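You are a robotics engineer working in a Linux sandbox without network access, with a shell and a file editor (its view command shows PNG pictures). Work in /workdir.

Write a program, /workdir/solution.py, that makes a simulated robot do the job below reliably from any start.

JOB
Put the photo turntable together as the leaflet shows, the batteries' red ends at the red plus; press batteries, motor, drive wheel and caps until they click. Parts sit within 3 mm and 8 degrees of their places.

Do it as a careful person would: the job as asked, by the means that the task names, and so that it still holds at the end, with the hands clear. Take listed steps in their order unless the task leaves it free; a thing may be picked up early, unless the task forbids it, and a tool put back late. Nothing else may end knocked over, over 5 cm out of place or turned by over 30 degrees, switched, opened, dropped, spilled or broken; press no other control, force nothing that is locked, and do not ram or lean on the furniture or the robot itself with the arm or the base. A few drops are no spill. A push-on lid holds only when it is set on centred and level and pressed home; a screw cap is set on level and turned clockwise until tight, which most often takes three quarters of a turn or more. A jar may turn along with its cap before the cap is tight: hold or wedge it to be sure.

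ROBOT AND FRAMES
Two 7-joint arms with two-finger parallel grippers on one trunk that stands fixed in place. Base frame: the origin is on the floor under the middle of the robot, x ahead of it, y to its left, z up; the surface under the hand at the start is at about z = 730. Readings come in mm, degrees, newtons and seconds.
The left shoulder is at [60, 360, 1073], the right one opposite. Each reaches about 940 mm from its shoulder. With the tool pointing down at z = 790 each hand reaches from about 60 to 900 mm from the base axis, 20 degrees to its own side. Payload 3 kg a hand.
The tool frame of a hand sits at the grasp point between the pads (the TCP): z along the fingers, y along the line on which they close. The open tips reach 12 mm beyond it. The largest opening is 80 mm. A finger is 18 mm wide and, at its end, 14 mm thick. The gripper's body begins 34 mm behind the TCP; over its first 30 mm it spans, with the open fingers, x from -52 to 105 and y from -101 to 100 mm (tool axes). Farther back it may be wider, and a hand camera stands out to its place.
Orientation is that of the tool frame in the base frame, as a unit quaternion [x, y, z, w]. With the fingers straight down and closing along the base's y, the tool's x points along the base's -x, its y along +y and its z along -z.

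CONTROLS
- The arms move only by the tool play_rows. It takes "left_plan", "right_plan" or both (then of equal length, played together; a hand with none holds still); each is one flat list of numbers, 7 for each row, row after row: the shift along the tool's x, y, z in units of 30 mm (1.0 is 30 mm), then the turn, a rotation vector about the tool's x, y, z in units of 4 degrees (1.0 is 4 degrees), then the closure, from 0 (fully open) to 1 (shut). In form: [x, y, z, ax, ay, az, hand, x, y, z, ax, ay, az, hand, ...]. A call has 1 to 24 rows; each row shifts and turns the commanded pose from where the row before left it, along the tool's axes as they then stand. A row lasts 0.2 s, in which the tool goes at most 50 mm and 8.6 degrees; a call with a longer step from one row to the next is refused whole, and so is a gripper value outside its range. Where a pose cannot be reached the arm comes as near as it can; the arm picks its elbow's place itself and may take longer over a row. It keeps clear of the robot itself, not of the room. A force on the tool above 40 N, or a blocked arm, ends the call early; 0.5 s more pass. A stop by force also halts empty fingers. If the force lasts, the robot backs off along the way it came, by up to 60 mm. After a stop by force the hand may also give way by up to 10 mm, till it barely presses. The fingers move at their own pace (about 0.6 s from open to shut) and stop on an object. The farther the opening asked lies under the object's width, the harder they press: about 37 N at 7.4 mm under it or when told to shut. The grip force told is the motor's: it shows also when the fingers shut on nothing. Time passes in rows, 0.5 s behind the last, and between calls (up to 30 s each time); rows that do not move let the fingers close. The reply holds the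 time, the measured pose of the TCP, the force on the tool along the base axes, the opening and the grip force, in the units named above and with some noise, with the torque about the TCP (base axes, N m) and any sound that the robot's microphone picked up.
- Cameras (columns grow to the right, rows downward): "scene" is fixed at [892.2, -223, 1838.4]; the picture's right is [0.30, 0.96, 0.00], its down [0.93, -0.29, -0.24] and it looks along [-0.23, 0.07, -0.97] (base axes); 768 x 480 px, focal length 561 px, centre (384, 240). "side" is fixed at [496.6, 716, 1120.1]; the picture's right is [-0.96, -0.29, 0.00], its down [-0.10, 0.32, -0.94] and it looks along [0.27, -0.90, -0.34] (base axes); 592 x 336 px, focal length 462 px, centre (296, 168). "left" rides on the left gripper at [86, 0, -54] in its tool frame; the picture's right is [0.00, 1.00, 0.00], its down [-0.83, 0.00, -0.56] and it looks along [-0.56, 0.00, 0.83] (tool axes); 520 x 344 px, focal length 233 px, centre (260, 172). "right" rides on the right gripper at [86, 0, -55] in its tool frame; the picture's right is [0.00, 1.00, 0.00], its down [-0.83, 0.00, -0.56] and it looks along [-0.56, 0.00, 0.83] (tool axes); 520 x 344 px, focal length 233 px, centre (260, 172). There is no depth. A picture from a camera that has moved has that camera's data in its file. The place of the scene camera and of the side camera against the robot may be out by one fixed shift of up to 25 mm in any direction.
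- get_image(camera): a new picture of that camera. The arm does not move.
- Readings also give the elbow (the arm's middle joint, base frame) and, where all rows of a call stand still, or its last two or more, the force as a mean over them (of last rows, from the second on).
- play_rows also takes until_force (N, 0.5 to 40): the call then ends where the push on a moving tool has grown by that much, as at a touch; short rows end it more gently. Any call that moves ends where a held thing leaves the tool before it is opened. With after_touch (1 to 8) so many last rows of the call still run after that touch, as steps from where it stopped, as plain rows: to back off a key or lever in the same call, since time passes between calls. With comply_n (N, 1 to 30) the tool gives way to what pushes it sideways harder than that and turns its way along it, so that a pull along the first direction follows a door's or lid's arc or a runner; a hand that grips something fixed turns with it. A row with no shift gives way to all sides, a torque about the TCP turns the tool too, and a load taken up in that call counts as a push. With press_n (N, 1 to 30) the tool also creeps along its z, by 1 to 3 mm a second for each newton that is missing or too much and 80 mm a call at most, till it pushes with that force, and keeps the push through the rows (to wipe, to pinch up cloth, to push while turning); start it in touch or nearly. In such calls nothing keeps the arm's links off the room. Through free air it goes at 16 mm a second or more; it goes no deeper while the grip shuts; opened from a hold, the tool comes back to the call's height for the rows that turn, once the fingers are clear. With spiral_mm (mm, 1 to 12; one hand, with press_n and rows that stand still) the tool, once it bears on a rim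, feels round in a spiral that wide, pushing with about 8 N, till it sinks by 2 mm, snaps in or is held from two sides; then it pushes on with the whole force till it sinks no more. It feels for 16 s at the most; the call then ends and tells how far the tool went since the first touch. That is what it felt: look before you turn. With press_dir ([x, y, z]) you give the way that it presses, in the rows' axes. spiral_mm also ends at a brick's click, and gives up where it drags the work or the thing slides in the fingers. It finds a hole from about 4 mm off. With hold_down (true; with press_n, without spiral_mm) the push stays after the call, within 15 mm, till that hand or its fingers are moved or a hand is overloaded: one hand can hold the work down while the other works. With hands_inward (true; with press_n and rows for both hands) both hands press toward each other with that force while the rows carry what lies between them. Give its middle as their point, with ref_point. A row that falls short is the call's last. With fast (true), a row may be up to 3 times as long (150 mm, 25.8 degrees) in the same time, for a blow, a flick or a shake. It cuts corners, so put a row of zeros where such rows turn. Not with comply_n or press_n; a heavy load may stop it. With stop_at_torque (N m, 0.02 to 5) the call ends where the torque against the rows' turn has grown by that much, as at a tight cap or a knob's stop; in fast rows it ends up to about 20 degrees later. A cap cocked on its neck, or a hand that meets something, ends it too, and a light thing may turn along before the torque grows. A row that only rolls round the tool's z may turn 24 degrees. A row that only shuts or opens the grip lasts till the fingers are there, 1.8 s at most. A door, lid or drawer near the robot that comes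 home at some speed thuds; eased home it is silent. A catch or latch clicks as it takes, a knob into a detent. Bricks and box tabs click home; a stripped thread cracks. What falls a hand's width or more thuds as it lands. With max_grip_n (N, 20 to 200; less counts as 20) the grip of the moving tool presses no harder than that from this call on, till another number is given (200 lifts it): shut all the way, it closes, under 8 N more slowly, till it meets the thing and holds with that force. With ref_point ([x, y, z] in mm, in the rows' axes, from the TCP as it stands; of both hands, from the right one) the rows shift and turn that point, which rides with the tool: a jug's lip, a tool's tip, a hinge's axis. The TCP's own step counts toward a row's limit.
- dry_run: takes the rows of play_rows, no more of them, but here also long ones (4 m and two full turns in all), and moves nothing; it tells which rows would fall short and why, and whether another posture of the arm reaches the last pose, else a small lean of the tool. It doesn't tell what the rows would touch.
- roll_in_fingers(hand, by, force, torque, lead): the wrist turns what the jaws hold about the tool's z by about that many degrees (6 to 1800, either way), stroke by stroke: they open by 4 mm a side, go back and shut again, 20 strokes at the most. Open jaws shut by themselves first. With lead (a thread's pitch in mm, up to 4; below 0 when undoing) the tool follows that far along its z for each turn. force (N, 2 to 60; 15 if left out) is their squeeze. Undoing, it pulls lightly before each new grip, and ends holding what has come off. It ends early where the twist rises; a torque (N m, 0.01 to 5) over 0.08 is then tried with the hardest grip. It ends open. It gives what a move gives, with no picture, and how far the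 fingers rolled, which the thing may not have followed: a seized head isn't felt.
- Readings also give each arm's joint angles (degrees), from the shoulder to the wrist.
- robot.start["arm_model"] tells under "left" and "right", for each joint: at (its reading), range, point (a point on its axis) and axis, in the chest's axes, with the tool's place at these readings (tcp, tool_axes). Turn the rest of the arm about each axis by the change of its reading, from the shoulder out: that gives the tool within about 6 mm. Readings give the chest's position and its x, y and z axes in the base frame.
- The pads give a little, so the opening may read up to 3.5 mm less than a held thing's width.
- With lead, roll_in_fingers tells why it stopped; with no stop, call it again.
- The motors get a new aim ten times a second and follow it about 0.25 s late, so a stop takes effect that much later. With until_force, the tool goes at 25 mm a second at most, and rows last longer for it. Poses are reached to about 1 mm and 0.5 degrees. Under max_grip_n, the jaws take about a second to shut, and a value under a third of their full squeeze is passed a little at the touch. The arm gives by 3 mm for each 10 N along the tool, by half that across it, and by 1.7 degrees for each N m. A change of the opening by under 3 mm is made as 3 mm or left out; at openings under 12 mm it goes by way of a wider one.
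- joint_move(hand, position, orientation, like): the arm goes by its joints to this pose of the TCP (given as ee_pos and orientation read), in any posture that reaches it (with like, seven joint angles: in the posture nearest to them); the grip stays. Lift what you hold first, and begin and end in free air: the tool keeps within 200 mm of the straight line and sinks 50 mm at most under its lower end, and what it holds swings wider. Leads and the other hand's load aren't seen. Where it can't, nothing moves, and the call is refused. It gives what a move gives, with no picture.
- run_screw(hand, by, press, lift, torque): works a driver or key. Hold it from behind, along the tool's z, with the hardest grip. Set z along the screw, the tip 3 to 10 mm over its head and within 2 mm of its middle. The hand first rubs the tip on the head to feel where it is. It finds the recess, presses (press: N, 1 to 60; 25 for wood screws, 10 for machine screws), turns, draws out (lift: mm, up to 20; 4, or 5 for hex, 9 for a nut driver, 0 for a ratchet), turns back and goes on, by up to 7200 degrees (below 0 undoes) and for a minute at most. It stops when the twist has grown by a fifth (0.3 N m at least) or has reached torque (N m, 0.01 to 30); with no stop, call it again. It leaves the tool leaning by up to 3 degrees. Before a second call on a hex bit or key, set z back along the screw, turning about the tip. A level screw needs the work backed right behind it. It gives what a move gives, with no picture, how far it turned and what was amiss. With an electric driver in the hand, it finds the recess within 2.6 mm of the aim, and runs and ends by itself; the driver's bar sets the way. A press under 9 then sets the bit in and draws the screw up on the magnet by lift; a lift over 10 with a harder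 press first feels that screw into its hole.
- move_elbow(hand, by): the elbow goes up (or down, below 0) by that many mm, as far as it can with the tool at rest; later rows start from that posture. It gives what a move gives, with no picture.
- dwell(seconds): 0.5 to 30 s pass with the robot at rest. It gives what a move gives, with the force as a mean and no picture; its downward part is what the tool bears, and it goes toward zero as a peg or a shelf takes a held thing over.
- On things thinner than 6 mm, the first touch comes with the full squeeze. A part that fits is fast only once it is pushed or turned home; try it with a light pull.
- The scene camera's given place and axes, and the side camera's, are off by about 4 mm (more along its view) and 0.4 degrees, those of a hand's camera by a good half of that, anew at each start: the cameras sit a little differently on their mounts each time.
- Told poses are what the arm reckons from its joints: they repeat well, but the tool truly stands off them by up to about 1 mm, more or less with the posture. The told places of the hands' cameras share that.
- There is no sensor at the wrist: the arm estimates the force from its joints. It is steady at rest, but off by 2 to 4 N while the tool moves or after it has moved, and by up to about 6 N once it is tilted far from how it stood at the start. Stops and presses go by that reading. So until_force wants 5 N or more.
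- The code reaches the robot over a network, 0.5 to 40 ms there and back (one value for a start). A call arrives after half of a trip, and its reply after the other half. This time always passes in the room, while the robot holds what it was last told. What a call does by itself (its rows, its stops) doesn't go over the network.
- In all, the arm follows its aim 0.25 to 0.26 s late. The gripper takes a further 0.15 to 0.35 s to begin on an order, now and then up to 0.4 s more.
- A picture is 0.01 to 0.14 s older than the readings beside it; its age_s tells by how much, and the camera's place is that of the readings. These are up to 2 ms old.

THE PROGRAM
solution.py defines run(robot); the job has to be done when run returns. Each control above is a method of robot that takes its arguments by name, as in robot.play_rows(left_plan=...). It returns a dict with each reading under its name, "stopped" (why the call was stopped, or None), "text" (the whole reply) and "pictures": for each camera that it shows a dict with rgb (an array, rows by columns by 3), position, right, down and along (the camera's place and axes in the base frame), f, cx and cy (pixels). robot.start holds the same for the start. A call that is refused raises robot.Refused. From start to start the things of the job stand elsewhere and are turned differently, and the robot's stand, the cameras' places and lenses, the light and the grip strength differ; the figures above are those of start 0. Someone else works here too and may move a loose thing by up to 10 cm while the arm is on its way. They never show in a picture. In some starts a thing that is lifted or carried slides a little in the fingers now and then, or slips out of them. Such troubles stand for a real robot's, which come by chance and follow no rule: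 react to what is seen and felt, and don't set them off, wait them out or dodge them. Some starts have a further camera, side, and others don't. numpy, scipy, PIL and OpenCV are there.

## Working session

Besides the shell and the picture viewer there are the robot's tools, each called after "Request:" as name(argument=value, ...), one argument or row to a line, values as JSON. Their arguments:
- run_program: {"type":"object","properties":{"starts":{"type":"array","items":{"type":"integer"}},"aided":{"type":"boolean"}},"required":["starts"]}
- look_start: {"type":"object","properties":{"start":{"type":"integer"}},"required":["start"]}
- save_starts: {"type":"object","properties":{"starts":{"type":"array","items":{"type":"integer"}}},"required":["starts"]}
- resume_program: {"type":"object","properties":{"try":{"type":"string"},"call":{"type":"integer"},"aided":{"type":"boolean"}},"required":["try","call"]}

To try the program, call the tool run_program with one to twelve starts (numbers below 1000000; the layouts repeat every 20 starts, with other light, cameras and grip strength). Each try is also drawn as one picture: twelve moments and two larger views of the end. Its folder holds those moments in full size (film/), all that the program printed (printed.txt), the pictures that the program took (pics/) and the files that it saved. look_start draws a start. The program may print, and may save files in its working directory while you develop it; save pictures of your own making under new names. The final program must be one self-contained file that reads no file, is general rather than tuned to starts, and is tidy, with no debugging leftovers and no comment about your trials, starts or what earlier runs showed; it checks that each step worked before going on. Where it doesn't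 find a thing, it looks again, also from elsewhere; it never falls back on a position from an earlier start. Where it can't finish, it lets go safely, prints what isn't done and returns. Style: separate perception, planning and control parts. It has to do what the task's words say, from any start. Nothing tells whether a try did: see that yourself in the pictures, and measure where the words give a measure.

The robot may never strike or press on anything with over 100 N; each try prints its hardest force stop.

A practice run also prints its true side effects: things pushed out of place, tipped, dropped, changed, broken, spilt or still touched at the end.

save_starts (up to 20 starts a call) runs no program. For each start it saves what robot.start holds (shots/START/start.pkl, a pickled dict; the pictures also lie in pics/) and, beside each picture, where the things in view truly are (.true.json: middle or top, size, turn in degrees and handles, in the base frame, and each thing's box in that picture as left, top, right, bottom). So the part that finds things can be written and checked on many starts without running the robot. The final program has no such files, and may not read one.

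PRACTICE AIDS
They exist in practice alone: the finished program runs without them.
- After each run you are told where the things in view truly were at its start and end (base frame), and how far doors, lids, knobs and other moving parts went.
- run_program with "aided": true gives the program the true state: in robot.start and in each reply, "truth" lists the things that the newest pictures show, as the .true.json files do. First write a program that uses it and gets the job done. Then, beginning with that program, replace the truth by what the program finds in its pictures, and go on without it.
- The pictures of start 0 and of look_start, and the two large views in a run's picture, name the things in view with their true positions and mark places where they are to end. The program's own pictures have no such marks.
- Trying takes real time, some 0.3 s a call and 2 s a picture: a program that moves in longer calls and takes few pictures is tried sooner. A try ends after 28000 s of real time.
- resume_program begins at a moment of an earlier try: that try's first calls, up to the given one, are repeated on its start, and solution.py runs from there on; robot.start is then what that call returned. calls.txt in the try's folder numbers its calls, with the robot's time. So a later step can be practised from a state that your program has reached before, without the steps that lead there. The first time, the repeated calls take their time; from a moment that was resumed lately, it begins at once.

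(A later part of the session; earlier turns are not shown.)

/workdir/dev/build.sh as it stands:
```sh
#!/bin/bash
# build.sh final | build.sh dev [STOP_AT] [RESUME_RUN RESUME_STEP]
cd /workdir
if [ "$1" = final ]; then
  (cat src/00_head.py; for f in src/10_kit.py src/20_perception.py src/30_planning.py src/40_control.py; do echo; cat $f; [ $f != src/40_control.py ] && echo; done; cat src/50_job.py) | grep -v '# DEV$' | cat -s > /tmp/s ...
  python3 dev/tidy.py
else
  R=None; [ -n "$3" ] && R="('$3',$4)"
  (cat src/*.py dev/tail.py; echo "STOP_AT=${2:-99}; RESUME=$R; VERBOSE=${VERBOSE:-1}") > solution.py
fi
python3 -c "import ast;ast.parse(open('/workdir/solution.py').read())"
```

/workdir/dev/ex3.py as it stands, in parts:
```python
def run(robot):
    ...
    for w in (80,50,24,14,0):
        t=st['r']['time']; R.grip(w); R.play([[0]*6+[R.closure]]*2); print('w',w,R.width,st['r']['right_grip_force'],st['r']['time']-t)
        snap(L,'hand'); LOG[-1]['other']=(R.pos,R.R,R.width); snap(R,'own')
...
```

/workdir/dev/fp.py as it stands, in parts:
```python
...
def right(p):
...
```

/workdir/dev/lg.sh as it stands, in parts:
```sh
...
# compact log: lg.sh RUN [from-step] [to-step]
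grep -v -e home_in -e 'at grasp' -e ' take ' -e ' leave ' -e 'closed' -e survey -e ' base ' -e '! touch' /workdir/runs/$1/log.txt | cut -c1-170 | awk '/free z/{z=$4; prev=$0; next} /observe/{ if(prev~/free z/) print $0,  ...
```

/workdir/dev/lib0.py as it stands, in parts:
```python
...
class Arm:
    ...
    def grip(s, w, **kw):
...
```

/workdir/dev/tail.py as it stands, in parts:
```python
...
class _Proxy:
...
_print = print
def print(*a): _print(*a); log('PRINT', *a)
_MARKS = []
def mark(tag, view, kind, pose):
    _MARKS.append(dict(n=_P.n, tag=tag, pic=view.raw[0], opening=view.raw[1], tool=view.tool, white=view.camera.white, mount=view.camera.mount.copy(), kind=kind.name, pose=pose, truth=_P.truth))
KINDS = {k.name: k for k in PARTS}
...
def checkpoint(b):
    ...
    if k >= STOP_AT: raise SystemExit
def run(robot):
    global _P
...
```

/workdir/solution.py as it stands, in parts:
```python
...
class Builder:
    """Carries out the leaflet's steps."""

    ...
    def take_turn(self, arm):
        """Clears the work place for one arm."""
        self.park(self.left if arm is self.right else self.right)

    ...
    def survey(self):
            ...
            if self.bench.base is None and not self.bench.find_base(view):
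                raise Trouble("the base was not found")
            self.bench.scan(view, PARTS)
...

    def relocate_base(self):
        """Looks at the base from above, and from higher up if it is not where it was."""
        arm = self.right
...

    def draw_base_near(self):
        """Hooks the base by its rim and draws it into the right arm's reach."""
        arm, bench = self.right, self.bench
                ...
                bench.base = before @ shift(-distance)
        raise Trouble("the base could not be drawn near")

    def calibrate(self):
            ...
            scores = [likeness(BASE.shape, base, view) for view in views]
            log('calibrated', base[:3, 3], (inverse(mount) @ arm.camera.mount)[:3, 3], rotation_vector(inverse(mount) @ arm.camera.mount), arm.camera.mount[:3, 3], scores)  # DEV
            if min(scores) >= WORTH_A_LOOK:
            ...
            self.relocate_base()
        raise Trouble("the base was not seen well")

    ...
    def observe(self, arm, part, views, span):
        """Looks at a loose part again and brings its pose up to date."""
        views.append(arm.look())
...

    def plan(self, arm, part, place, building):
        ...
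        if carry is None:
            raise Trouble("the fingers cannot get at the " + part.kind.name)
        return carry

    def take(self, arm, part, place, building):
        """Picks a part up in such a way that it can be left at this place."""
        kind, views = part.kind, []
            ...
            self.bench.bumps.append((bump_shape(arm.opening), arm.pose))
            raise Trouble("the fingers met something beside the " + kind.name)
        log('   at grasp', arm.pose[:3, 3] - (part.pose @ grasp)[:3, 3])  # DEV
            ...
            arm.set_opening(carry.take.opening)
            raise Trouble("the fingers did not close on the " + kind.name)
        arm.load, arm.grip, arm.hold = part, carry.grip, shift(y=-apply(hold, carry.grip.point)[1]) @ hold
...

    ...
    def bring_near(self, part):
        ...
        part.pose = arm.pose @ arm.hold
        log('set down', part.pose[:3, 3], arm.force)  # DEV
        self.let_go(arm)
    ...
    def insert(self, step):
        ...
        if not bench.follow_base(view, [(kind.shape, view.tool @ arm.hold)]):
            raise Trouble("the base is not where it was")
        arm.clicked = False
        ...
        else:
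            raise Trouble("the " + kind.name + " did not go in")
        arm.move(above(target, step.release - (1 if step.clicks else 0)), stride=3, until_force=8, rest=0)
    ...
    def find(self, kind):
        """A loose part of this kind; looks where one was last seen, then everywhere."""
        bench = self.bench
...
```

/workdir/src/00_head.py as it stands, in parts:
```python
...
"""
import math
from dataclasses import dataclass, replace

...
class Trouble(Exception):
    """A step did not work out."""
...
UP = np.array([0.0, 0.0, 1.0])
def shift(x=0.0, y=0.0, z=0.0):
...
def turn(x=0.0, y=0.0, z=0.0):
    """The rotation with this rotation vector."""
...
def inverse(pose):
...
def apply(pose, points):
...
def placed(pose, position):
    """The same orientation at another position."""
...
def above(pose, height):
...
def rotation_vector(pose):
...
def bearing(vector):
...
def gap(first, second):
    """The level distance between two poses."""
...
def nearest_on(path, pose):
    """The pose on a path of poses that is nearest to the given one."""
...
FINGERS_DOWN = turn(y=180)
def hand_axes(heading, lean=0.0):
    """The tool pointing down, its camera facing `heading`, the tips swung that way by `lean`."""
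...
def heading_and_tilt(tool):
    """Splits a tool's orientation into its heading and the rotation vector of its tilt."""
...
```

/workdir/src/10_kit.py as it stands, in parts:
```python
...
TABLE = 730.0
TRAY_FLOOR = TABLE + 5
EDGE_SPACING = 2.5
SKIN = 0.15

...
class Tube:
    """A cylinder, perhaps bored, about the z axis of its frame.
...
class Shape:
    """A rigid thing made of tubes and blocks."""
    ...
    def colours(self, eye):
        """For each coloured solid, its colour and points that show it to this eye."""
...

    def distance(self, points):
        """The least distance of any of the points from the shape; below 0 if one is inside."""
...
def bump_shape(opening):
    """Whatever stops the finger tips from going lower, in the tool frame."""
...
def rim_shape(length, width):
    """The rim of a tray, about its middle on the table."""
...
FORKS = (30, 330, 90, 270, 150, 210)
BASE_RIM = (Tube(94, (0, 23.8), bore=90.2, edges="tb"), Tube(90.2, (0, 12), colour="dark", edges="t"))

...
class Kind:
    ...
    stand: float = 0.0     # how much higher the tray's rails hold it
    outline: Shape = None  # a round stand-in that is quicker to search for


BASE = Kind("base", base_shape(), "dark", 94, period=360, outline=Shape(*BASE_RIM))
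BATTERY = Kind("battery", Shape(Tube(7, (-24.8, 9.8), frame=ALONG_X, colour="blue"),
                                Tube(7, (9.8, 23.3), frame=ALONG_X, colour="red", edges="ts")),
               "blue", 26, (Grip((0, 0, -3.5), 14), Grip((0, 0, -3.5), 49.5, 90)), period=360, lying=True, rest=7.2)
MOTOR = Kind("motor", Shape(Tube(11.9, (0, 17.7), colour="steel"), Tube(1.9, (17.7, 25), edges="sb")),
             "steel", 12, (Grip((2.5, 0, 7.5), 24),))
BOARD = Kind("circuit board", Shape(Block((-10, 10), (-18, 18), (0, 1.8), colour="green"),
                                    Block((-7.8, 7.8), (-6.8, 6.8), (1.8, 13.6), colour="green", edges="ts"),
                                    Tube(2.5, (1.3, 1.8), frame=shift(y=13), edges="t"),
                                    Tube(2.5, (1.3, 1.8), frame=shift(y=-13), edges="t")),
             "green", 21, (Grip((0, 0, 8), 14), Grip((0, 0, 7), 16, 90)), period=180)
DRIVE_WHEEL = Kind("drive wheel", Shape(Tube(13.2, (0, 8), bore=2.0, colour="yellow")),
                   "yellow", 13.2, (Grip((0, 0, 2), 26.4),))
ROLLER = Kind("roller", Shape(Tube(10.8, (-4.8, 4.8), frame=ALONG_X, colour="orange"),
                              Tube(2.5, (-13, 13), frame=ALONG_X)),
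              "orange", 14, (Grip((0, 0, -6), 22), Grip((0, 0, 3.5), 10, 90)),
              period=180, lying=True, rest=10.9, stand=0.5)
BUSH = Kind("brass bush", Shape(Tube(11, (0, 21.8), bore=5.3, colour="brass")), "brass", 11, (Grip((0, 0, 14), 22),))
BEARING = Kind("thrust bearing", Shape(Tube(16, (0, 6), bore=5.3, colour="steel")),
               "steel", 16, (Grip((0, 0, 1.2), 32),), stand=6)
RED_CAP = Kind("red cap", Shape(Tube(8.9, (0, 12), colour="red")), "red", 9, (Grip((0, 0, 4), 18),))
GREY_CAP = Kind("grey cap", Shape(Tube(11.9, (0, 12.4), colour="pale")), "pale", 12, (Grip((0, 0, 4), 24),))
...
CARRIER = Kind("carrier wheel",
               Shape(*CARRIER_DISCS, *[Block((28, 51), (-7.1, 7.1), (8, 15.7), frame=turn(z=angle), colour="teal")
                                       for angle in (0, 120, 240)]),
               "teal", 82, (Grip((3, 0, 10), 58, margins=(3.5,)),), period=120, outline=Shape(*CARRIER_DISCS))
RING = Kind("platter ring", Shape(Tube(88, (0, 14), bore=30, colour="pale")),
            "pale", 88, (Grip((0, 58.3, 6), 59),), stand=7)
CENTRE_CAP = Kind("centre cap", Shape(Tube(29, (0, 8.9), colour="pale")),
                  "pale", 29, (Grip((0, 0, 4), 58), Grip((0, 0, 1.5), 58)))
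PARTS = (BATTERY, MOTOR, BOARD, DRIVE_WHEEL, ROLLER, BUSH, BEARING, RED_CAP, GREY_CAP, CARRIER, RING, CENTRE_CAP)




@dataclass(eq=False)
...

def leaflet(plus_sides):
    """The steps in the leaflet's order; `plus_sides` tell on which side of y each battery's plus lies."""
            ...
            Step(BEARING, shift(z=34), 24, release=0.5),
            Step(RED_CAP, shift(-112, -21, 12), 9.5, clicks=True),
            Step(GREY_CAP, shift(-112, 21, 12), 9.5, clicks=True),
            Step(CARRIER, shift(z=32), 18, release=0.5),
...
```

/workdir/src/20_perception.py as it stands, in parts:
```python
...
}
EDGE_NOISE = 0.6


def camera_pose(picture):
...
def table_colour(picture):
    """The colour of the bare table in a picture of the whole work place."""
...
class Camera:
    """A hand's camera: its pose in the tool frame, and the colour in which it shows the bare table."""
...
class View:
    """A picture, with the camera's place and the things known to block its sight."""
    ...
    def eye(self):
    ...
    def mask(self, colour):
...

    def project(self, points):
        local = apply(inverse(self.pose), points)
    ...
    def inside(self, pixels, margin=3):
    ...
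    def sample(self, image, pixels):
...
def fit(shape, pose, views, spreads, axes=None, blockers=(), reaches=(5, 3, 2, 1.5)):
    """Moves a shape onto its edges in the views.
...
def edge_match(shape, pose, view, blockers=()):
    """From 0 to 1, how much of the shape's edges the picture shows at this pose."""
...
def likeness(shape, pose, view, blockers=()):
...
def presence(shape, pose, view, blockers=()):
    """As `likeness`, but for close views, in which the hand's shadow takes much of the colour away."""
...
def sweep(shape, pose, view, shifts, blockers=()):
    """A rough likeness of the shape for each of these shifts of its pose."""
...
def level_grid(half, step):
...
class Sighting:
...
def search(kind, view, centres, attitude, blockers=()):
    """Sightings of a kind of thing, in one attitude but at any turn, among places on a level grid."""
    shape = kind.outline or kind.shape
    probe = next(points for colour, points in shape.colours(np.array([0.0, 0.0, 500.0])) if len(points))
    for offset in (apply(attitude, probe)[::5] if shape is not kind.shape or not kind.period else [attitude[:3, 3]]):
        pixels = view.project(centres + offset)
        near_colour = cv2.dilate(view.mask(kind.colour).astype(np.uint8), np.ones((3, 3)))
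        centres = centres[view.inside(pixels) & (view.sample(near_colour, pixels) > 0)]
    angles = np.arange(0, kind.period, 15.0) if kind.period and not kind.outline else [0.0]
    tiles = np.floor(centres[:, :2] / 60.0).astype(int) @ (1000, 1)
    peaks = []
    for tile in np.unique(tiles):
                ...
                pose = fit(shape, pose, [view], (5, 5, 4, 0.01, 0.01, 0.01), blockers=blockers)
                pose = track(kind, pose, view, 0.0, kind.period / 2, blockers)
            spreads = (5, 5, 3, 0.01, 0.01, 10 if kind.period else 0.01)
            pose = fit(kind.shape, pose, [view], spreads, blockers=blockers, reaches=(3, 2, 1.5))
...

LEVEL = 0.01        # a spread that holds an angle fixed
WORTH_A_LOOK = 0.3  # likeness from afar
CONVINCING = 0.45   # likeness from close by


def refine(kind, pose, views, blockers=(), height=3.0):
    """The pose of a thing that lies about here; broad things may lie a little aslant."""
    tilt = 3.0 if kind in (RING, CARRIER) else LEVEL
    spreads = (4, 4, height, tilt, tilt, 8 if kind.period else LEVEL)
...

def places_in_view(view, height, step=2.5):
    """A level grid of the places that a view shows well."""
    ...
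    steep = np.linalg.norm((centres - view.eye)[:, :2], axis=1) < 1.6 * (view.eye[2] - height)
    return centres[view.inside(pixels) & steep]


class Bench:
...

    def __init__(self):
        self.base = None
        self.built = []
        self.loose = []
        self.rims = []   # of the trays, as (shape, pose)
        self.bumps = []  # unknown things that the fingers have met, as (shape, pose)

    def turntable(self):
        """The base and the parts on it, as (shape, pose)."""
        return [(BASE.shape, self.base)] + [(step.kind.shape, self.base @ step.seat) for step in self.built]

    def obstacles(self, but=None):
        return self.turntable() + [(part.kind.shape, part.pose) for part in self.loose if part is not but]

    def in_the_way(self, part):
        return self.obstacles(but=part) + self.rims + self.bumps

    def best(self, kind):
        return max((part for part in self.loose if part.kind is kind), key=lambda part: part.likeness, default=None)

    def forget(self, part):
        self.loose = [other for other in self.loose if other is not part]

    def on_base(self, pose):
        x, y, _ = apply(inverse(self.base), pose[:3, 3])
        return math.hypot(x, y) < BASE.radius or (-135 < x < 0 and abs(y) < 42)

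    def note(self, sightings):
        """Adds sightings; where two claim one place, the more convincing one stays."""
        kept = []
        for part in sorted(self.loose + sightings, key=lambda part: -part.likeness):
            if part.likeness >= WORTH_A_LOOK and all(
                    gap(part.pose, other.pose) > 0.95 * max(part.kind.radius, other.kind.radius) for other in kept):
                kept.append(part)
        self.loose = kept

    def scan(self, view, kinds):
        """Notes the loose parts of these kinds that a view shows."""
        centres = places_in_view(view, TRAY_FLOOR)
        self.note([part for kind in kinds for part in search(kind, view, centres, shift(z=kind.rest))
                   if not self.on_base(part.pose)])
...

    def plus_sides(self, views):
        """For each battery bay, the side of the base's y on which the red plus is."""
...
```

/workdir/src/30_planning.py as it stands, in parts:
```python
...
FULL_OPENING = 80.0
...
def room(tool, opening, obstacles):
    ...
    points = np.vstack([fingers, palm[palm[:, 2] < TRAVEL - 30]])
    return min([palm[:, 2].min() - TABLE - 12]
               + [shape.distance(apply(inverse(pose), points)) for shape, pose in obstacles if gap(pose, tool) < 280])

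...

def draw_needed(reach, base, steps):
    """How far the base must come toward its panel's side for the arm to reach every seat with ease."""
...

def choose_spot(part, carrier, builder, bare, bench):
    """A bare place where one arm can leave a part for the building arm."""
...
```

```bash
cd /workdir; cp -r src /workdir/dev/src_v1; python3 - <<'E'
p='src/00_head.py'; s=open(p).read()
s=s.replace("import math\n","import copy\nimport math\n")
open(p,'w').write(s)

p='src/10_kit.py'; s=open(p).read()
s=s.replace('''    def distance(self, points):''','''    def mounted(self, pose, plain=False):
        """Its solids as parts of a larger shape; plain ones only hide what is behind them."""
        solids = [copy.copy(solid) for solid, _ in self.solids]
        for solid in solids:
            solid.frame = pose @ solid.frame
            if plain:
                solid.edges, solid.colour = "", None
        return solids

    def distance(self, points):''')
s=s.replace('''BASE_RIM = (Tube(94, (0, 23.8), bore=90.2, edges="tb"), Tube(90.2, (0, 12), colour="dark", edges="t"))''',
'''BASE_RIM = (Tube(94, (0, 23.8), bore=90.2, colour="dark", edges="tb"), Tube(90.2, (0, 12), edges="t"))''')
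s=s.replace('''TRAY_FLOOR = TABLE + 5
''','''TRAY_FLOOR = TABLE + 5
WORK_AREA = (555.0, 925.0)  # in x, from the table's front edge to the foot of the leaflet
''')
s=s.replace('''PARTS = (BATTERY, MOTOR, BOARD, DRIVE_WHEEL, ROLLER, BUSH, BEARING, RED_CAP, GREY_CAP, CARRIER, RING, CENTRE_CAP)



''','''PARTS = (BATTERY, MOTOR, BOARD, DRIVE_WHEEL, ROLLER, BUSH, BEARING, RED_CAP, GREY_CAP, CARRIER, RING, CENTRE_CAP)
BROAD = (CARRIER, RING)

''')
s=s.replace("shift(-112, -21, 12), 9.5","shift(-112, -21, 12.5), 9").replace("shift(-112, 21, 12), 9.5","shift(-112, 21, 12.5), 9")
open(p,'w').write(s)

p='src/20_perception.py'; s=open(p).read()
old=s[s.index("    shape = kind.outline or kind.shape\n    probe"):s.index("    angles = np.arange(0, kind.period, 15.0)")]
new='''    shape = kind.outline or kind.shape
    probes = [(kind.colour, attitude[:3, 3])]
    if kind.outline or not kind.period:
        probes = [(colour, probe) for colour, points in shape.colours(np.array([0.0, 0.0, 500.0]))
                  for probe in apply(attitude, points[1::2])]
    pixels = [(colour, view.project(centres + probe)) for colour, probe in probes]
    hits = [view.inside(spots) & view.sample(view.near(colour), spots) for colour, spots in pixels]
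    centres = centres[np.mean(hits, axis=0) >= 0.5]
'''
s=s.replace(old,new)
s=s.replace('''    def project(self, points):''','''    def near(self, colour):
        return cv2.dilate(self.mask(colour).astype(np.uint8), np.ones((3, 3))) > 0

    def project(self, points):''')
s=s.replace("tilt = 3.0 if kind in (RING, CARRIER) else LEVEL","tilt = 3.0 if kind in BROAD else LEVEL")
s=s.replace('''    return centres[view.inside(pixels) & steep]
''','''    return centres[view.inside(pixels) & steep & (centres[:, 0] > WORK_AREA[0]) & (centres[:, 0] < WORK_AREA[1])]
''')
s=s.replace('''



LEVEL = 0.01 ''','''


LEVEL = 0.01 ''')
s=s.replace('''def places_in_view(''','''def refine_held(kind, hold, view):
    """A held part's pose in the tool frame and its presence; it may have slid along the pads."""
    def settle(pose, spreads):
        pose = fit(kind.shape, pose, [view], spreads, axes=view.tool, reaches=(4, 3, 2, 1.5))
        return inverse(view.tool) @ pose, presence(kind.shape, pose, view)

    spin = 0.3 if kind.period else LEVEL
    kept = settle(view.tool @ hold, (0.05, 0.5, 1, 0.1, 0.2, spin))
    slides = level_grid(8, 1.0)[:, (0, 2, 1)] @ view.tool[:3, :3].T
    pitched = [view.tool @ turn(y=pitch) @ hold for pitch in range(-24, 25, 4)]
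    scores = np.array([sweep(kind.shape, pose, view, slides) for pose in pitched])
    row, column = np.unravel_index(scores.argmax(), scores.shape)
    slid = settle(shift(*slides[column]) @ pitched[row], (3, 0.5, 3, 0.1, 8, spin))
    log('   held', kept[0][:3, 3] - hold[:3, 3], kept[1], '| slid', slid[0][:3, 3] - hold[:3, 3], rotation_vector(slid[0] @ inverse(hold))[1], slid[1])  # DEV
    return slid if slid[1] > kept[1] + 0.07 else kept


def places_in_view(''')
old=s[s.index("    def __init__(self):\n        self.base = None"):s.index("    def plus_sides(")]
new='''    def __init__(self):
        self.base = None
        self.whole = BASE  # the turntable as far as it is built
        self.built = []
        self.loose = []
        self.rims = []     # of the trays, as (shape, pose)
        self.bumps = []    # unknown things that the fingers have met, as (shape, pose)

    def add(self, step):
        """Records a part as built in. Broad parts hide the base and become its landmarks."""
        self.built.append(step)
        small = [solid for step in self.built if step.kind not in BROAD
                 for solid in step.kind.shape.mounted(step.seat, plain=True)]
        broad = [solid for step in self.built if step.kind in BROAD
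                 for solid in (step.kind.outline or step.kind.shape).mounted(step.seat)]
        self.whole = replace(BASE, shape=Shape(*BASE.shape.mounted(np.eye(4)), *small, *broad),
                             outline=Shape(*BASE_RIM, *broad))

    def turntable(self):
        return [(self.whole.shape, self.base)]

    def obstacles(self, but=None):
        return self.turntable() + [(part.kind.shape, part.pose) for part in self.loose if part is not but]

    def in_the_way(self, part):
        return self.obstacles(but=part) + self.rims + self.bumps

    def best(self, kind):
        return max((part for part in self.loose if part.kind is kind), key=lambda part: part.likeness, default=None)

    def forget(self, part):
        self.loose = [other for other in self.loose if other is not part]

    def on_base(self, pose):
        x, y, _ = apply(inverse(self.base), pose[:3, 3])
        return math.hypot(x, y) < BASE.radius or (-135 < x < 0 and abs(y) < 42)

    def note(self, sightings):
        """Adds sightings; where two claim one place, or the kit has no more such, the most convincing stay."""
        kept = []
        missing = Counter(step.kind for step in leaflet()[len(self.built):])
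        for part in sorted(self.loose + sightings, key=lambda part: -part.likeness):
            if part.likeness >= WORTH_A_LOOK and missing[part.kind] and all(
                    gap(part.pose, other.pose) > 0.95 * max(part.kind.radius, other.kind.radius) for other in kept):
                kept.append(part)
                missing[part.kind] -= 1
        self.loose = kept

    def scan(self, view, kinds):
        """Notes the loose parts of these kinds that a view shows."""
        centres = places_in_view(view, TRAY_FLOOR)
        self.note([part for kind in kinds for part in search(kind, view, centres, shift(z=kind.rest))
                   if not self.on_base(part.pose)])

    def find_base(self, view):
        sightings = search(self.whole, view, places_in_view(view, TABLE), np.eye(4))
        best = max(sightings, key=lambda sighting: sighting.likeness, default=None)
        log('find_base', [(s.pose[:3, 3], s.likeness) for s in sightings if s.likeness > 0.2])  # DEV
        if best is None or best.likeness < WORTH_A_LOOK:
            return False
        self.base = placed(best.pose, (*best.pose[:2, 3], TABLE))
        return True

    def follow_base(self, view, blockers=(), span=6.0):
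        """Brings the base's pose up to date; False if the view does not show it about where it was."""
        shape = self.whole.shape
        pose = track(self.whole, self.base, view, span, span / 2, blockers)
        pose = fit(shape, pose, [view], (3, 3, 0.3, LEVEL, LEVEL, 3), blockers=blockers, reaches=(3, 2, 1.5, 1.5))
        score = edge_match(shape, pose, view, blockers)
        log('base', pose[:3, 3], bearing(pose[:3, 0]), score)  # DEV
        mark('base', view, BASE, pose)  # DEV
        if score >= WORTH_A_LOOK:
            self.base = placed(pose, (*pose[:2, 3], TABLE))
        return score >= WORTH_A_LOOK

'''
s=s.replace(old,new)
open(p,'w').write(s)
p='src/00_head.py'; s=open(p).read()
s=s.replace("from dataclasses","from collections import Counter\nfrom dataclasses")
open(p,'w').write(s)
p='src/10_kit.py'; s=open(p).read()
s=s.replace("def leaflet(plus_sides):","def leaflet(plus_sides=(-1, -1)):")
open(p,'w').write(s)

p='src/30_planning.py'; s=open(p).read()
s=s.replace('''    return min([palm[:, 2].min() - TABLE - 12]
''','''    to_leaflet = WORK_AREA[1] + 0.6 * (palm[:, 2] - TABLE) - palm[:, 0]
    return min([palm[:, 2].min() - TABLE - 12, to_leaflet.min()]
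''')
old=s[s.index("def draw_needed("):s.index("def choose_spot(")]
new='''def plan_draw(reach, base, steps):
    """The gap between two forks that faces the robot, as a frame with x inward, and how far
    the base must come that way for the arm to reach every seat with ease."""
    front = min((base @ turn(z=angle) for angle in range(0, 360, 60)), key=lambda frame: abs(bearing(frame[:3, 0])))
    for distance in range(0, 150, 5):
        tools = [placed(FINGERS_DOWN, (base @ step.seat)[:3, 3] - distance * front[:3, 0] + TIP * UP) for step in steps]
        if min(map(reach.slack, tools)) >= 25:
            break
    return front, distance


'''
s=s.replace(old,new)
open(p,'w').write(s)
E
cat > src/40_control.py <<'E'
# ----------------------------------------------------------------------------
# Control
# ----------------------------------------------------------------------------

MOST_ROWS = 24


@dataclass
class Load:
    """A part in the fingers."""
    part: Sighting
    grip: Grip
    hold: np.ndarray    # its pose in the tool frame
    origin: np.ndarray  # its pose before it was lifted


class Arm:
    """One arm with its gripper and hand camera."""

    def __init__(self, robot, side):
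        self.robot, self.side = robot, side
        self.reply = robot.start
        self.aim = self.pose
        self.closure = 0.0
        self.reach = Reach(robot.start, side)
        picture = robot.start["pictures"][side]
        self.camera = Camera(inverse(self.pose) @ camera_pose(picture), table_colour(picture))
        self.load = None
        self.clicked = False

    @property
    def pose(self):
        pose = shift(*self.reply[self.side + "_ee_pos"])
        pose[:3, :3] = Rotation.from_quat(self.reply[self.side + "_orientation"]).as_matrix()
        return pose

    @property
    def opening(self):
        return self.reply[self.side + "_gripper_width"]

    @property
    def force(self):
        return np.array(self.reply[self.side + "_force"], float)

    def holds(self, grip):
        return abs(self.opening - grip.width) < 4

    def picture(self):
        return self.robot.get_image(camera=self.side)["pictures"][self.side]

    def look(self):
        """A view from the hand's camera, taken at rest."""
        return View(self.picture(), self.camera, self.pose, self.opening)

    def set_opening(self, opening):
        self.closure = 1.0 - min(opening, FULL_OPENING) / FULL_OPENING
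        self.play([self.aim])

    def move(self, *waypoints, stride=35.0, rest=1, **options):
        """Goes through the waypoints in straight lines; False if the robot stopped early."""
        poses = []
        for target in waypoints:
            poses += self.line(poses[-1] if poses else self.aim, target, stride)
        poses += poses[-1:] * rest
        return all(self.play(poses[first:first + MOST_ROWS], **options) for first in range(0, len(poses), MOST_ROWS))

    def travel(self, target):
        """Goes up, over and down to a pose in free air."""
        height = max(TRAVEL, min(self.aim[2, 3], target[2, 3]))
        corners = [placed(pose, (*pose[:2, 3], height)) for pose in (self.aim, target) if pose[2, 3] < height - 1]
        if not self.move(*corners, target, rest=2):
            raise Trouble("the " + self.side + " arm was stopped on its way: " + self.reply["stopped"])
        self.follow_reading(0.3)

    def rise(self, height):
        self.move(above(self.aim, height), stride=8)

    def line(self, start, end, stride):
        """Poses from start to end; the wrist turns the way that its range allows."""
        (heading0, tilt0), (heading1, tilt1) = self.reach.unwound(start), self.reach.unwound(end)
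        length = np.linalg.norm(end[:3, 3] - start[:3, 3])
        angle = abs(heading1 - heading0) + np.linalg.norm(tilt1 - tilt0)
        count = max(1, math.ceil(length / stride), math.ceil(angle / 8.0))
        return [placed(turn(*tilt0 + (tilt1 - tilt0) * t) @ hand_axes(heading0 + (heading1 - heading0) * t),
                       start[:3, 3] + (end[:3, 3] - start[:3, 3]) * t)
                for t in np.arange(1, count + 1) / count]

    def play(self, poses, **options):
        rows, previous = [], self.aim
        for pose in poses:
            step = inverse(previous) @ pose
            rows += [*step[:3, 3] / 30.0, *rotation_vector(step) / 4.0, self.closure]
            previous = pose
        try:
            self.reply = self.robot.play_rows(**{self.side + "_plan": [float(v) for v in rows]}, **options)
        except self.robot.Refused as refusal:
            raise Trouble("a move was refused: " + str(refusal)) from refusal
        self.clicked |= any(sound in self.reply["text"].partition("heard:")[2] for sound in ("snap", "click"))
        stopped = self.reply["stopped"] is not None
        self.aim = nearest_on([self.aim, *poses], self.pose) if stopped else previous
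        if "press_n" in options:
            self.aim = placed(self.aim, (*self.aim[:2, 3], self.pose[2, 3]))
        if self.load and not self.holds(self.load.grip):
            name, self.load = self.load.part.kind.name, None
            raise Trouble("the " + name + " slipped out of the fingers")
        return not stopped

    def follow_reading(self, share):
        """Rows start from the commanded pose, which is not told; in free air the readings scatter round it."""
        error = inverse(self.aim) @ self.pose
        if np.linalg.norm(error[:3, 3]) > 4.0:
            share = 1.0
        self.aim = self.aim @ shift(*share * error[:3, 3]) @ turn(*share * rotation_vector(error))

    def home_in(self, target, steps=3):
        """Comes down to a pose in short steps, each of which corrects a share of what the readings show."""
        for remaining in range(steps - 1, -1, -1):
            self.follow_reading(0.4)
            self.move(above(target, 1.5 * remaining), stride=8.0, rest=0)
            log('   home_in', self.pose[:3, 3] - above(target, 1.5 * remaining)[:3, 3], rotation_vector(self.pose @ inverse(target)))  # DEV

    def press_until_click(self):
        """Presses straight down, harder and harder, until a click is heard."""
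        for push in (12, 20, 28):
            if not self.clicked:
                self.move(self.aim, rest=6, press_n=push, press_dir=[float(v) for v in -self.aim[2, :3]])
                log('press', push, self.pose[:3, 3], self.force, self.clicked)  # DEV

    def let_go(self):
        """Opens just enough to free the load, and rises clear of it."""
        width, self.load = self.load.grip.width, None
        self.set_opening(width + 2 * PLAY)
        self.rise(25)
        self.follow_reading(1.0)
E
cat > src/50_job.py <<'E'


# ----------------------------------------------------------------------------
# The job
# ----------------------------------------------------------------------------

PARKING = {"left": (520, 430, 980), "right": (520, -480, 980)}
SURVEY = ((670, -220, 975), (670, -480, 975), (670, 150, 975))
CALIBRATION_VIEWS = ((0, 0, 0), (-90, 0, 0), (0, 18, 25), (90, 0, 0), (180, -25, 0), (180, 0, 0))
PROBES = ((0, 0), (0.7, 0), (-0.7, 0), (0, 0.6), (0, -0.6), (1.4, 0), (-1.4, 0), (0.7, 0.6), (-0.7, -0.6))
ATTEMPTS = 8


def overhead(pose):
    return placed(pose, (*pose[:2, 3], TRAVEL))


class Builder:
    """Carries out the leaflet's steps."""

    def __init__(self, robot):
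        self.arms = {side: Arm(robot, side) for side in ("left", "right")}
        self.left, self.right = self.arms.values()
        self.bench = Bench()
        self.steps = leaflet()
        self.last_seen = None  # where the wanted part was before it went missing
        self.base_in_doubt = True

    def park(self, arm):
        place = placed(FINGERS_DOWN, PARKING[arm.side])
        if gap(arm.aim, place) > 10:
            arm.travel(place)

    def take_turn(self, arm):
        """Clears the work place for one arm."""
        self.park(self.left if arm is self.right else self.right)

    def go_above(self, position):
        """Brings the nearer hand, wide open, to a place from which it has a broad view."""
        arm = self.left if position[1] > 20 else self.right
        self.take_turn(arm)
        arm.travel(placed(FINGERS_DOWN, position))
        if arm.closure:
            arm.set_opening(FULL_OPENING)
        return arm

    def persist(self, action, *arguments):
        """Tries an action again and again, setting things in order after each failure."""
        for attempt in range(ATTEMPTS):
            try:
                if attempt:
                    self.free_hands()
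                return action(*arguments)
            except Trouble as trouble:
                print("Trying again, as", trouble)
                last = trouble
        raise last

    # Getting ready

    def survey(self):
        views = []
        for position in SURVEY:
            arm = self.go_above(position)
            if not any(view.camera is arm.camera for view in views):
                arm.camera.white = table_colour(arm.picture())
            views.append(arm.look())
        if not any(self.bench.find_base(view) for view in views):
            raise Trouble("the base was not found")
        for view in views:
            self.bench.scan(view, PARTS)
        log('survey', [(p.kind.name, round(p.likeness, 2)) for p in self.bench.loose])  # DEV
        return views

    def relocate_base(self):
        """Looks at the base from above, and from higher up if it is not where it was."""
        for height in (TRAVEL + 40, TRAVEL + 150):
            x, y = self.bench.base[:2, 3]
            view = self.go_above((min(x - 50, 760), min(y, 0), height)).look()
            if self.bench.follow_base(view, span=12) or self.bench.find_base(view):
                return
        raise Trouble("the base was not found")

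    def draw_base_near(self):
        """Hooks the base by its rim and draws it into the right arm's reach."""
        arm, bench = self.right, self.bench
        for _ in range(4):
            self.relocate_base()
            front, distance = plan_draw(arm.reach, bench.base, self.steps[len(bench.built):])
            if distance <= 10 or any(step.kind in BROAD for step in bench.built):
                self.base_in_doubt = False
                return
            hook = front @ shift(-70, 0, 17 + TIP) @ FINGERS_DOWN
            arm.set_opening(0)
            arm.travel(above(hook, 25))
            if bench.follow_base(arm.look()) and gap(front, bench.base) < 4 and arm.move(hook, until_force=10):
                arm.move(hook @ shift(distance + 9), stride=6, until_force=15)
                arm.move(arm.aim @ shift(-4))
                bench.base = shift(*-distance * front[:3, 0]) @ bench.base
        raise Trouble("the base could not be drawn near")

    def calibrate(self, arm, tools, spreads):
        """Finds how an arm's camera sits from views of the base; returns the base's pose and the views."""
        self.take_turn(arm)
        views = []
        for tool in tools:
            arm.travel(tool)
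            views.append(arm.look())
        mount = arm.camera.mount
        base = calibrate(arm.camera, BASE.shape, self.bench.base, views, spreads)
        log('calibrated', arm.side, base[:3, 3], arm.camera.mount[:3, 3], [edge_match(BASE.shape, base, view) for view in views])  # DEV
        if min(edge_match(BASE.shape, base, view) for view in views) < WORTH_A_LOOK:
            arm.camera.mount = mount
            raise Trouble("the base was not seen well")
        return base, views

    def prepare(self):
        """Gets the base within reach, calibrates both cameras on it and reads its plus marks."""
        bench = self.bench
        self.draw_base_near()
        tools = [placed(hand_axes(heading, lean), (*bench.base[:2, 3], TRAVEL + height))
                 for heading, lean, height in CALIBRATION_VIEWS]
        bench.base, views = self.calibrate(self.right, tools, (10, 10, 0.01, LEVEL, LEVEL, 5))
        self.steps = leaflet(bench.plus_sides(views))
        tools = [placed(hand_axes(heading), bench.base[:3, 3] + (-50, 100, 100)) for heading in (-45, -100)]
        self.calibrate(self.left, tools, (0.5, 0.5, 0.01, LEVEL, LEVEL, 0.2))

    # Finding and taking a part

    def find(self, kind):
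        """A loose part of this kind; looks where one was last seen, then everywhere."""
        bench, positions = self.bench, list(SURVEY)
        if self.last_seen is not None:
            positions.insert(0, (np.clip(self.last_seen[0] - 60, 580, 700), self.last_seen[1], 940))
        for position in positions if bench.best(kind) is None else ():
            bench.scan(self.go_above(position).look(), [kind])
            if bench.best(kind) and bench.best(kind).likeness > UNMISTAKABLE:
                break
        if bench.best(kind) is None:
            raise Trouble("the " + kind.name + " was not found")
        return bench.best(kind)

    def observe(self, arm, part, views, span):
        """Looks at a loose part again and brings its pose up to date."""
        views.append(arm.look())
        blockers = self.bench.obstacles(but=part)
        pose = track(part.kind, part.pose, views[-1], span, span, blockers)
        pose = refine_resting(part.kind, pose, views, blockers)
        score = presence(part.kind.shape, pose, views[-1], blockers)
        log('observe', part.kind.name, pose[:3, 3], rotation_vector(pose), score)  # DEV
        mark('observe', views[-1], part.kind, pose)  # DEV
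        if score < CONVINCING:
            self.bench.forget(part)
            raise Trouble("the " + part.kind.name + " is not where it was")
        part.pose = pose

    def plan(self, arm, part, place, building):
        carry = plan_carry(arm.reach, part, place, self.bench.in_the_way(part), building)
        if carry is None:
            raise Trouble("the fingers cannot get at the " + part.kind.name)
        return carry

    def take(self, arm, part, place, building):
        """Picks a part up in such a way that it can be left at this place."""
        kind, views = part.kind, []
        self.last_seen = part.pose[:3, 3]
        self.take_turn(arm)
        arm.travel(overhead(self.plan(arm, part, place, building).take.tool))
        self.observe(arm, part, views, 10)
        carry = self.plan(arm, part, place, building)
        part.pose = carry.take.tool @ carry.hold
        log('take', heading_and_tilt(carry.take.tool), carry.take.opening, carry.take.room, carry.cost)  # DEV
        arm.set_opening(carry.take.opening)
        arm.travel(above(carry.take.tool, 22))
        self.observe(arm, part, views, 0)
        grasp = part.pose @ inverse(carry.hold)
        arm.home_in(above(grasp, 14), 2)
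        if not arm.move(grasp, stride=8, until_force=10) and arm.pose[2, 3] > grasp[2, 3] + 1.5:
            self.bench.bumps.append((bump_shape(arm.opening), arm.pose))
            raise Trouble("the fingers met something beside the " + kind.name)
        log('   at grasp', arm.pose[:3, 3] - grasp[:3, 3])  # DEV
        hold = inverse(arm.pose) @ part.pose
        arm.set_opening(0)
        log('closed', arm.opening, arm.reply[arm.side + '_grip_force'])  # DEV
        if not arm.holds(carry.grip):
            arm.set_opening(carry.take.opening)
            raise Trouble("the fingers did not close on the " + kind.name)
        arm.load = Load(part, carry.grip, shift(y=-apply(hold, carry.grip.point)[1]) @ hold, part.pose)
        self.bench.forget(part)
        self.bench.bumps = []
        arm.move(above(arm.aim, 15), stride=8, rest=0)

    def check_hold(self, arm, view):
        load = arm.load
        hold, score = refine_held(load.part.kind, load.hold, view)
        mark('hold', view, load.part.kind, view.tool @ hold)  # DEV
        if score < WORTH_A_LOOK:
            raise Trouble("the " + load.part.kind.name + " does not sit in the fingers as it should")
        load.hold = hold

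    def set_down(self, arm, tool):
        """Lowers the load toward this tool pose until it rests, and leaves it there."""
        load = arm.load
        arm.move(above(tool, -2), stride=3, until_force=6)
        load.part.pose = arm.pose @ load.hold
        self.last_seen = load.part.pose[:3, 3]
        log('set down', load.part.pose[:3, 3], arm.force)  # DEV
        arm.let_go()
        self.bench.loose.append(load.part)

    def bring_near(self, part):
        """Moves a part to a bare place where the right hand can take it properly."""
        bench = self.bench
        arm = max(self.arms.values(), key=lambda arm: arm.reach.slack(placed(FINGERS_DOWN, part.pose[:3, 3])))
        view = self.go_above((620, 30 if arm is self.left else -200, 980)).look()
        spot = choose_spot(part, arm.reach, self.right.reach, bare_places(view), bench)
        log('spot', spot[:3, 3], rotation_vector(spot))  # DEV
        self.take(arm, part, spot, building=False)
        approach = plan_leave(arm.reach, part.kind, spot, arm.load.grip, arm.load.hold, bench.obstacles() + bench.rims)
        if approach is None:
            raise Trouble("the " + part.kind.name + " cannot be set down there")
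        place = approach.tool @ arm.load.hold
        arm.travel(above(approach.tool, 12))
        self.check_hold(arm, arm.look())
        arm.move(above(place @ inverse(arm.load.hold), 12), rest=0)
        self.set_down(arm, place @ inverse(arm.load.hold))

    def free_hands(self):
        """Puts back what a hand still holds, and lifts the hands clear."""
        for arm in self.arms.values():
            if arm.aim[2, 3] < TRAVEL - 25:
                arm.rise(25)
                arm.follow_reading(1.0)
            if arm.load:
                tool = arm.load.origin @ inverse(arm.load.hold)
                arm.travel(above(tool, 15))
                self.set_down(arm, tool)

    # Building a part in

    def aim_at(self, step):
        """Hovers over the seat and measures part and base; returns the part's seat as it is turned now."""
        arm, bench, load = self.right, self.bench, self.right.load
        approach = plan_leave(arm.reach, step.kind, above(bench.base @ step.seat, step.release), load.grip, load.hold,
                              bench.turntable(), ROLLS)
        if approach is None:
            raise Trouble("the seat of the " + step.kind.name + " is out of reach")
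        seat = inverse(bench.base) @ above(approach.tool, -step.release) @ load.hold
        log('leave', heading_and_tilt(approach.tool), approach.cost)  # DEV
        arm.travel(above(approach.tool, step.entry - step.release + 8))
        view = arm.look()
        self.check_hold(arm, view)
        if not bench.follow_base(view, [(step.kind.shape, view.tool @ load.hold)]):
            self.base_in_doubt = True
            raise Trouble("the base is not where it was")
        tool = above(bench.base @ seat @ inverse(load.hold), step.release)
        if not arm.reach.allows(tool, 0) or room(tool, load.grip.width + 2 * PLAY, bench.turntable()) < min(approach.room, 1) - 1:
            raise Trouble("the " + step.kind.name + " has slid too far in the fingers")
        return seat

    def feel_in(self, step, seated):
        """Lowers the part into its guide; where it bears on the rim, lifts it and tries a little aside."""
        arm = self.right
        for index, (along, across) in enumerate(PROBES):
            target = seated @ shift(along, across)
            arm.home_in(above(target, step.entry + 1.5), 1 if index else 3)
            arm.move(above(target, max(step.entry - 4, step.release - 0.5)), stride=2)
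            log('probe', along, across, arm.pose[:3, 3] - target[:3, 3], 'entry', step.entry, arm.force)  # DEV
            if arm.pose[2, 3] - target[2, 3] < max(step.entry - 2.2, step.release + 0.8):
                return target
            arm.move(above(target, step.entry + 2), rest=0)
        raise Trouble("the " + step.kind.name + " did not go in")

    def press_with_tips(self, top):
        """Presses on a point with the shut fingers until it clicks."""
        arm = self.right
        tool = placed(hand_axes(heading_and_tilt(arm.aim)[0]), top + TIP * UP)
        arm.move(overhead(tool))
        arm.set_opening(0)
        arm.travel(above(tool, 10))
        arm.move(above(tool, -1), stride=3, until_force=6)
        arm.press_until_click()
        log('tips', arm.pose[:3, 3] - tool[:3, 3])  # DEV
        arm.rise(35)
        arm.follow_reading(1.0)
        arm.set_opening(FULL_OPENING / 2)

    def check_seat(self, step):
        arm, bench, kind = self.right, self.bench, step.kind
        view = arm.look()
        seat = bench.base @ step.seat
        pose = fit(kind.shape, seat, [view], (2, 2, 1, 3, 3, 3 if kind.period else LEVEL), blockers=bench.turntable())
        score = presence(kind.shape, pose, view, bench.turntable())
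        error = inverse(seat) @ pose
        log('placed', pose[:3, 3] - seat[:3, 3], rotation_vector(error), score)  # DEV
        mark('placed', view, kind, pose)  # DEV
        if score < WORTH_A_LOOK or np.linalg.norm(error[:3, 3]) > 3:
            raise Trouble("the " + kind.name + " is not in its place")

    def insert(self, step):
        arm, bench = self.right, self.bench
        step = replace(step, seat=self.aim_at(step))
        arm.clicked = False
        target = self.feel_in(step, bench.base @ step.seat @ inverse(arm.load.hold))
        pressed_in_hand = step.clicks and not step.release
        arm.move(above(target, -1 if pressed_in_hand else step.release), stride=3, until_force=8, rest=0)
        log('down', arm.pose[:3, 3] - target[:3, 3], arm.force, arm.clicked)  # DEV
        if pressed_in_hand:
            arm.press_until_click()
            log('pressed', arm.pose[:3, 3] - target[:3, 3])  # DEV
        if arm.pose[2, 3] > target[2, 3] + step.release + 2.5 and not arm.clicked:
            raise Trouble("the " + step.kind.name + " is stuck above its seat")
        arm.let_go()
        if step.clicks and not arm.clicked:
            self.press_with_tips((bench.base @ step.seat)[:3, 3] + step.kind.top * UP)
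            if not arm.clicked:
                raise Trouble("the " + step.kind.name + " did not click")
        self.check_seat(step)
        bench.add(step)

    def build_in(self, step):
        bench = self.bench
        if self.base_in_doubt:
            self.draw_base_near()
        part = self.find(step.kind)
        seat = above(bench.base @ step.seat, step.release)
        if plan_carry(self.right.reach, part, seat, bench.in_the_way(part), building=True) is None:
            self.bring_near(part)
        self.take(self.right, part, seat, building=True)
        self.insert(step)

    def build(self):
        overviews = self.persist(self.survey)
        self.persist(self.prepare)
        self.bench.rims = tray_rims(overviews)
        for step in self.steps:
            checkpoint(self)  # DEV
            self.persist(self.build_in, step)

    def withdraw(self):
        self.free_hands()
        for arm in self.arms.values():
            self.park(arm)


def run(robot):
    builder = Builder(robot)
    try:
        builder.build()
        print("The turntable is put together.")
    except Trouble as trouble:
        left_over = [step.kind.name for step in builder.steps[len(builder.bench.built):]]
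        print("Giving up, as " + str(trouble) + ". Not built in: " + ", ".join(left_over) + ".")
    try:
        builder.persist(builder.withdraw)
    except Trouble as trouble:
        print("The hands could not be withdrawn, as", trouble)
E
python3 - <<'E'
p='/workdir/src/20_perception.py'; s=open(p).read()
s=s.replace("CONVINCING = 0.45","UNMISTAKABLE = 0.6  # likeness from afar that ends a search\nCONVINCING = 0.45")
open(p,'w').write(s)
p='/workdir/src/10_kit.py'; s=open(p).read()
s=s.replace('''    outline: Shape = None  # a round stand-in that is quicker to search for
''','''    outline: Shape = None  # a round stand-in that is quicker to search for

    @property
    def top(self):
        return max(points[:, 2].max() for points, _ in self.shape.creases)
''')
open(p,'w').write(s)
p='/workdir/dev/tail.py'; s=open(p).read()
i=s.index("def run(robot):")
s=s[:i]+'''_run = run
_persist = Builder.persist
def _resume(b):
    st = pickle.load(open(f'/workdir/runs/{RESUME[0]}/states.pkl', 'rb'))[RESUME[1]]
    _P.n = st['n']
    r = _P.dwell(seconds=0.5)
    for k, a in b.arms.items():
        a.camera.white, a.camera.mount, a.closure = st['cams'][k]; a.reply = r; a.aim = a.pose
    b.bench.rims = [(rim_shape(l, w), p) for l, w, p in st.get('rims', [])]
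    b.bench.base = st['base']; b.bench.loose = [Sighting(KINDS[n], p, l) for n, p, l in st['loose']]
    for s, (n, seat) in zip(b.steps, st['built']): b.bench.add(replace(s, seat=seat))
    b.base_in_doubt = False
    for step in b.steps[len(b.bench.built):]:
        checkpoint(b); b.persist(b.build_in, step)
def run(robot):
    global _P
    _P = _Proxy(robot)
    if RESUME:
        _P.start = pickle.load(open('/workdir/shots/0/start.pkl', 'rb')); Builder.build = _resume
    try: _run(_P)
    except SystemExit: pass
    except Exception: print(traceback.format_exc()[-900:])
    log('end t', _P.t)
    pickle.dump(_MARKS, open('marks.pkl', 'wb'))
    pickle.dump(_PICS, open('truths.pkl', 'wb'))
'''
s=s.replace("def print(*a): _print(*a); log('PRINT', *a)","def print(*a):\n    if not str(a[0]).startswith('Trying'): _print(*a)\n    log('PRINT', *a)")
open(p,'w').write(s)
E
cat > /tmp/t4.py <<'E'
import sys,time; sys.path.insert(0,'/workdir/dev')
from t_shots import *
def log(*a): print('   ',*a)
import ov; ov.log=log
for s in (1,3,4,13,26):
    L=load(f'/workdir/runs/007_start{s}/log.pkl')
    cams={h:Camera(inverse(L[i]['pose'])@camera_pose(L[i]['pic']),table_colour(L[i]['pic'])) for h,i in(('left',0),('right',2))}
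    V=[View(e['pic'],cams[e['hand']],e['pose'],e['opening']) for e in L[:3]][::-1]
    b=Bench(); t0=time.time(); print(s,b.find_base(V[0]),time.time()-t0)
    for v in V: b.scan(v,PARTS)
    print(f'{time.time()-t0:.1f}s',len(b.loose),' '.join(f'{p.kind.name[:5]}:{p.likeness:.2f}' for p in sorted(b.loose,key=lambda p:p.kind.name)))
E
python3 /tmp/t4.py 2>&1 | cut -c1-330
```

```text
    find_base [(array([ 817.22506082, -204.23348785,  726.1061516 ]), 0.537217931184711)]
1 True 8.710052013397217
15.0s 18 batte:0.77 batte:0.65 brass:0.74 carri:0.63 centr:0.88 circu:0.68 drive:0.82 grey :0.84 motor:0.79 platt:0.88 red c:0.86 rolle:0.62 rolle:0.61 rolle:0.61 rolle:0.52 rolle:0.52 rolle:0.50 thrus:0.74
    find_base [(array([ 806.52340685, -198.96872531,  730.7036485 ]), 0.5956787180187197)]
3 True 10.70209789276123
16.8s 18 batte:0.73 batte:0.47 brass:0.85 carri:0.70 centr:0.94 circu:0.76 drive:0.85 grey :0.90 motor:0.84 platt:0.91 red c:0.93 rolle:0.79 rolle:0.65 rolle:0.63 rolle:0.55 rolle:0.41 rolle:0.35 thrus:0.75
    find_base [(array([ 809.56958918, -201.33192316,  732.24036203]), 0.6147671054635597)]
4 True 13.530251264572144
20.3s 18 batte:0.76 batte:0.45 brass:0.91 carri:0.73 centr:0.93 circu:0.73 drive:0.86 grey :0.91 motor:0.85 platt:0.89 red c:0.95 rolle:0.74 rolle:0.68 rolle:0.64 rolle:0.61 rolle:0.51 rolle:0.40 thrus:0.77
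    find_base [(array([ 804.35846852, -200.35653861,  731.49608275]), 0.6294978203976174)]
13 True 8.501696348190308
14.5s 18 batte:0.71 batte:0.66 brass:0.92 carri:0.72 centr:0.94 circu:0.74 drive:0.91 grey :0.93 motor:0.87 platt:0.96 red c:0.95 rolle:0.79 rolle:0.69 rolle:0.62 rolle:0.60 rolle:0.49 rolle:0.49 thrus:0.82
    find_base [(array([ 805.23538089, -199.26178996,  729.3727039 ]), 0.617666250038107)]
26 True 10.795172691345215
17.1s 18 batte:0.77 batte:0.73 brass:0.88 carri:0.72 centr:0.92 circu:0.73 drive:0.86 grey :0.85 motor:0.84 platt:0.94 red c:0.91 rolle:0.66 rolle:0.64 rolle:0.61 rolle:0.59 rolle:0.54 rolle:0.49 thrus:0.78
```

```bash
cd /workdir; python3 - <<'E'
p='src/20_perception.py'; s=open(p).read()
s=s.replace('''                pose = track(kind, pose, view, 0.0, kind.period / 2, blockers)
''','''                if likeness(shape, pose, view, blockers) < WORTH_A_LOOK:
                    continue
                pose = track(kind, pose, view, 0.0, kind.period / 2, blockers)
''')
old=s[s.index("LEVEL = 0.01 "):s.index("def refine(")]
s=s.replace(old,"")
s=s.replace("EDGE_NOISE = 0.6\n","EDGE_NOISE = 0.6    # pixels\n"+old.rstrip()+"\n")
open(p,'w').write(s)
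E
python3 /tmp/t4.py 2>&1 | cut -c1-60 | grep True; dev/build.sh dev 99 018_start26 16; grep "=== step 16" runs/018_start26/log.txt
```

```text
1 True 2.1339099407196045
3 True 2.144850254058838
4 True 2.0999202728271484
13 True 2.1195054054260254
26 True 6.4366066455841064
 472 === step 16 platter ring t 594.40
```

Request:
resume_program(
  try="018_start26",
  call=472,
  aided=true,
)

```text
start 26: the program ran to its end; ended at 749 s after 105 calls; force stops 0; side effects: none; picture: runs/019_start26/film.png
truly, at the start (base frame, mm): turntable base middle [785.0, -200.0, 759.0], turned -90.0 degrees; roller middle [669.0, -355.0, 747.0], turned -90.0 degrees; roller middle [669.0, -407.0, 747.0], turned -90.0 degrees; roller middle [669.0, -459.0, 747.0], turned -90.0 degrees; roller middle [669.0, -511.0, 747.0], turned -90.0 degrees; roller middle [669.0, -563.0, 747.0], turned -90.0 degrees; roller middle [669.0, -615.0, 747.0], turned -90.0 degrees; circuit board middle [688.0, 48.0, 742.0], turned -93.0 degrees; brass bush middle [740.0, -360.0, 746.0], turned -90.0 degrees; thrust bearing middle [740.0, -425.0, 744.0], turned -90.0 degrees; carrier wheel middle [805.0, -553.0, 745.0], turned -90.0 degrees; platter ring middle [826.0, 152.0, 749.0], turned -93.0 degrees; battery middle [694.0, 203.0, 742.0], turned -93.0 degrees; battery middle [690.0, 123.0, 742.0], turned -93.0 degrees; motor middle [805.0, -360.0, 748.0], turned -90.0 degrees; drive wheel middle [805.0, -425.0, 739.0], turned -90.0 degrees
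truly, at the end (base frame, mm): turntable base middle [727.0, -200.0, 759.0], turned -90.0 degrees; roller middle [808.0, -236.0, 759.0], turned 150.0 degrees; roller middle [809.0, -165.0, 759.0], turned -150.0 degrees; roller middle [748.0, -129.0, 759.0], turned -90.0 degrees; roller middle [747.0, -270.0, 759.0], turned -90.0 degrees; roller middle [686.0, -235.0, 759.0], turned -150.0 degrees; circuit board middle [748.0, -162.0, 752.0], turned -91.0 degrees; thrust bearing middle [747.0, -200.0, 767.0], turned -1.0 degrees; carrier wheel middle [748.0, -200.0, 772.0], turned -91.0 degrees; platter ring middle [747.0, -200.0, 785.0], turned -93.0 degrees; battery middle [716.0, -199.0, 754.0], turned -91.0 degrees; battery middle [779.0, -200.0, 753.0], turned -91.0 degrees; drive wheel middle [747.0, -236.0, 765.0], turned -1.0 degrees; centre cap middle [748.0, -200.0, 789.0], turned -111.0 degrees; speed knob middle [636.0, -179.0, 749.0], turned -93.0 degrees; power cap middle [635.0, -221.0, 749.0], turned -93.0 degrees
Giving up, as there is no free place for the centre cap. Not built in: centre cap.
```

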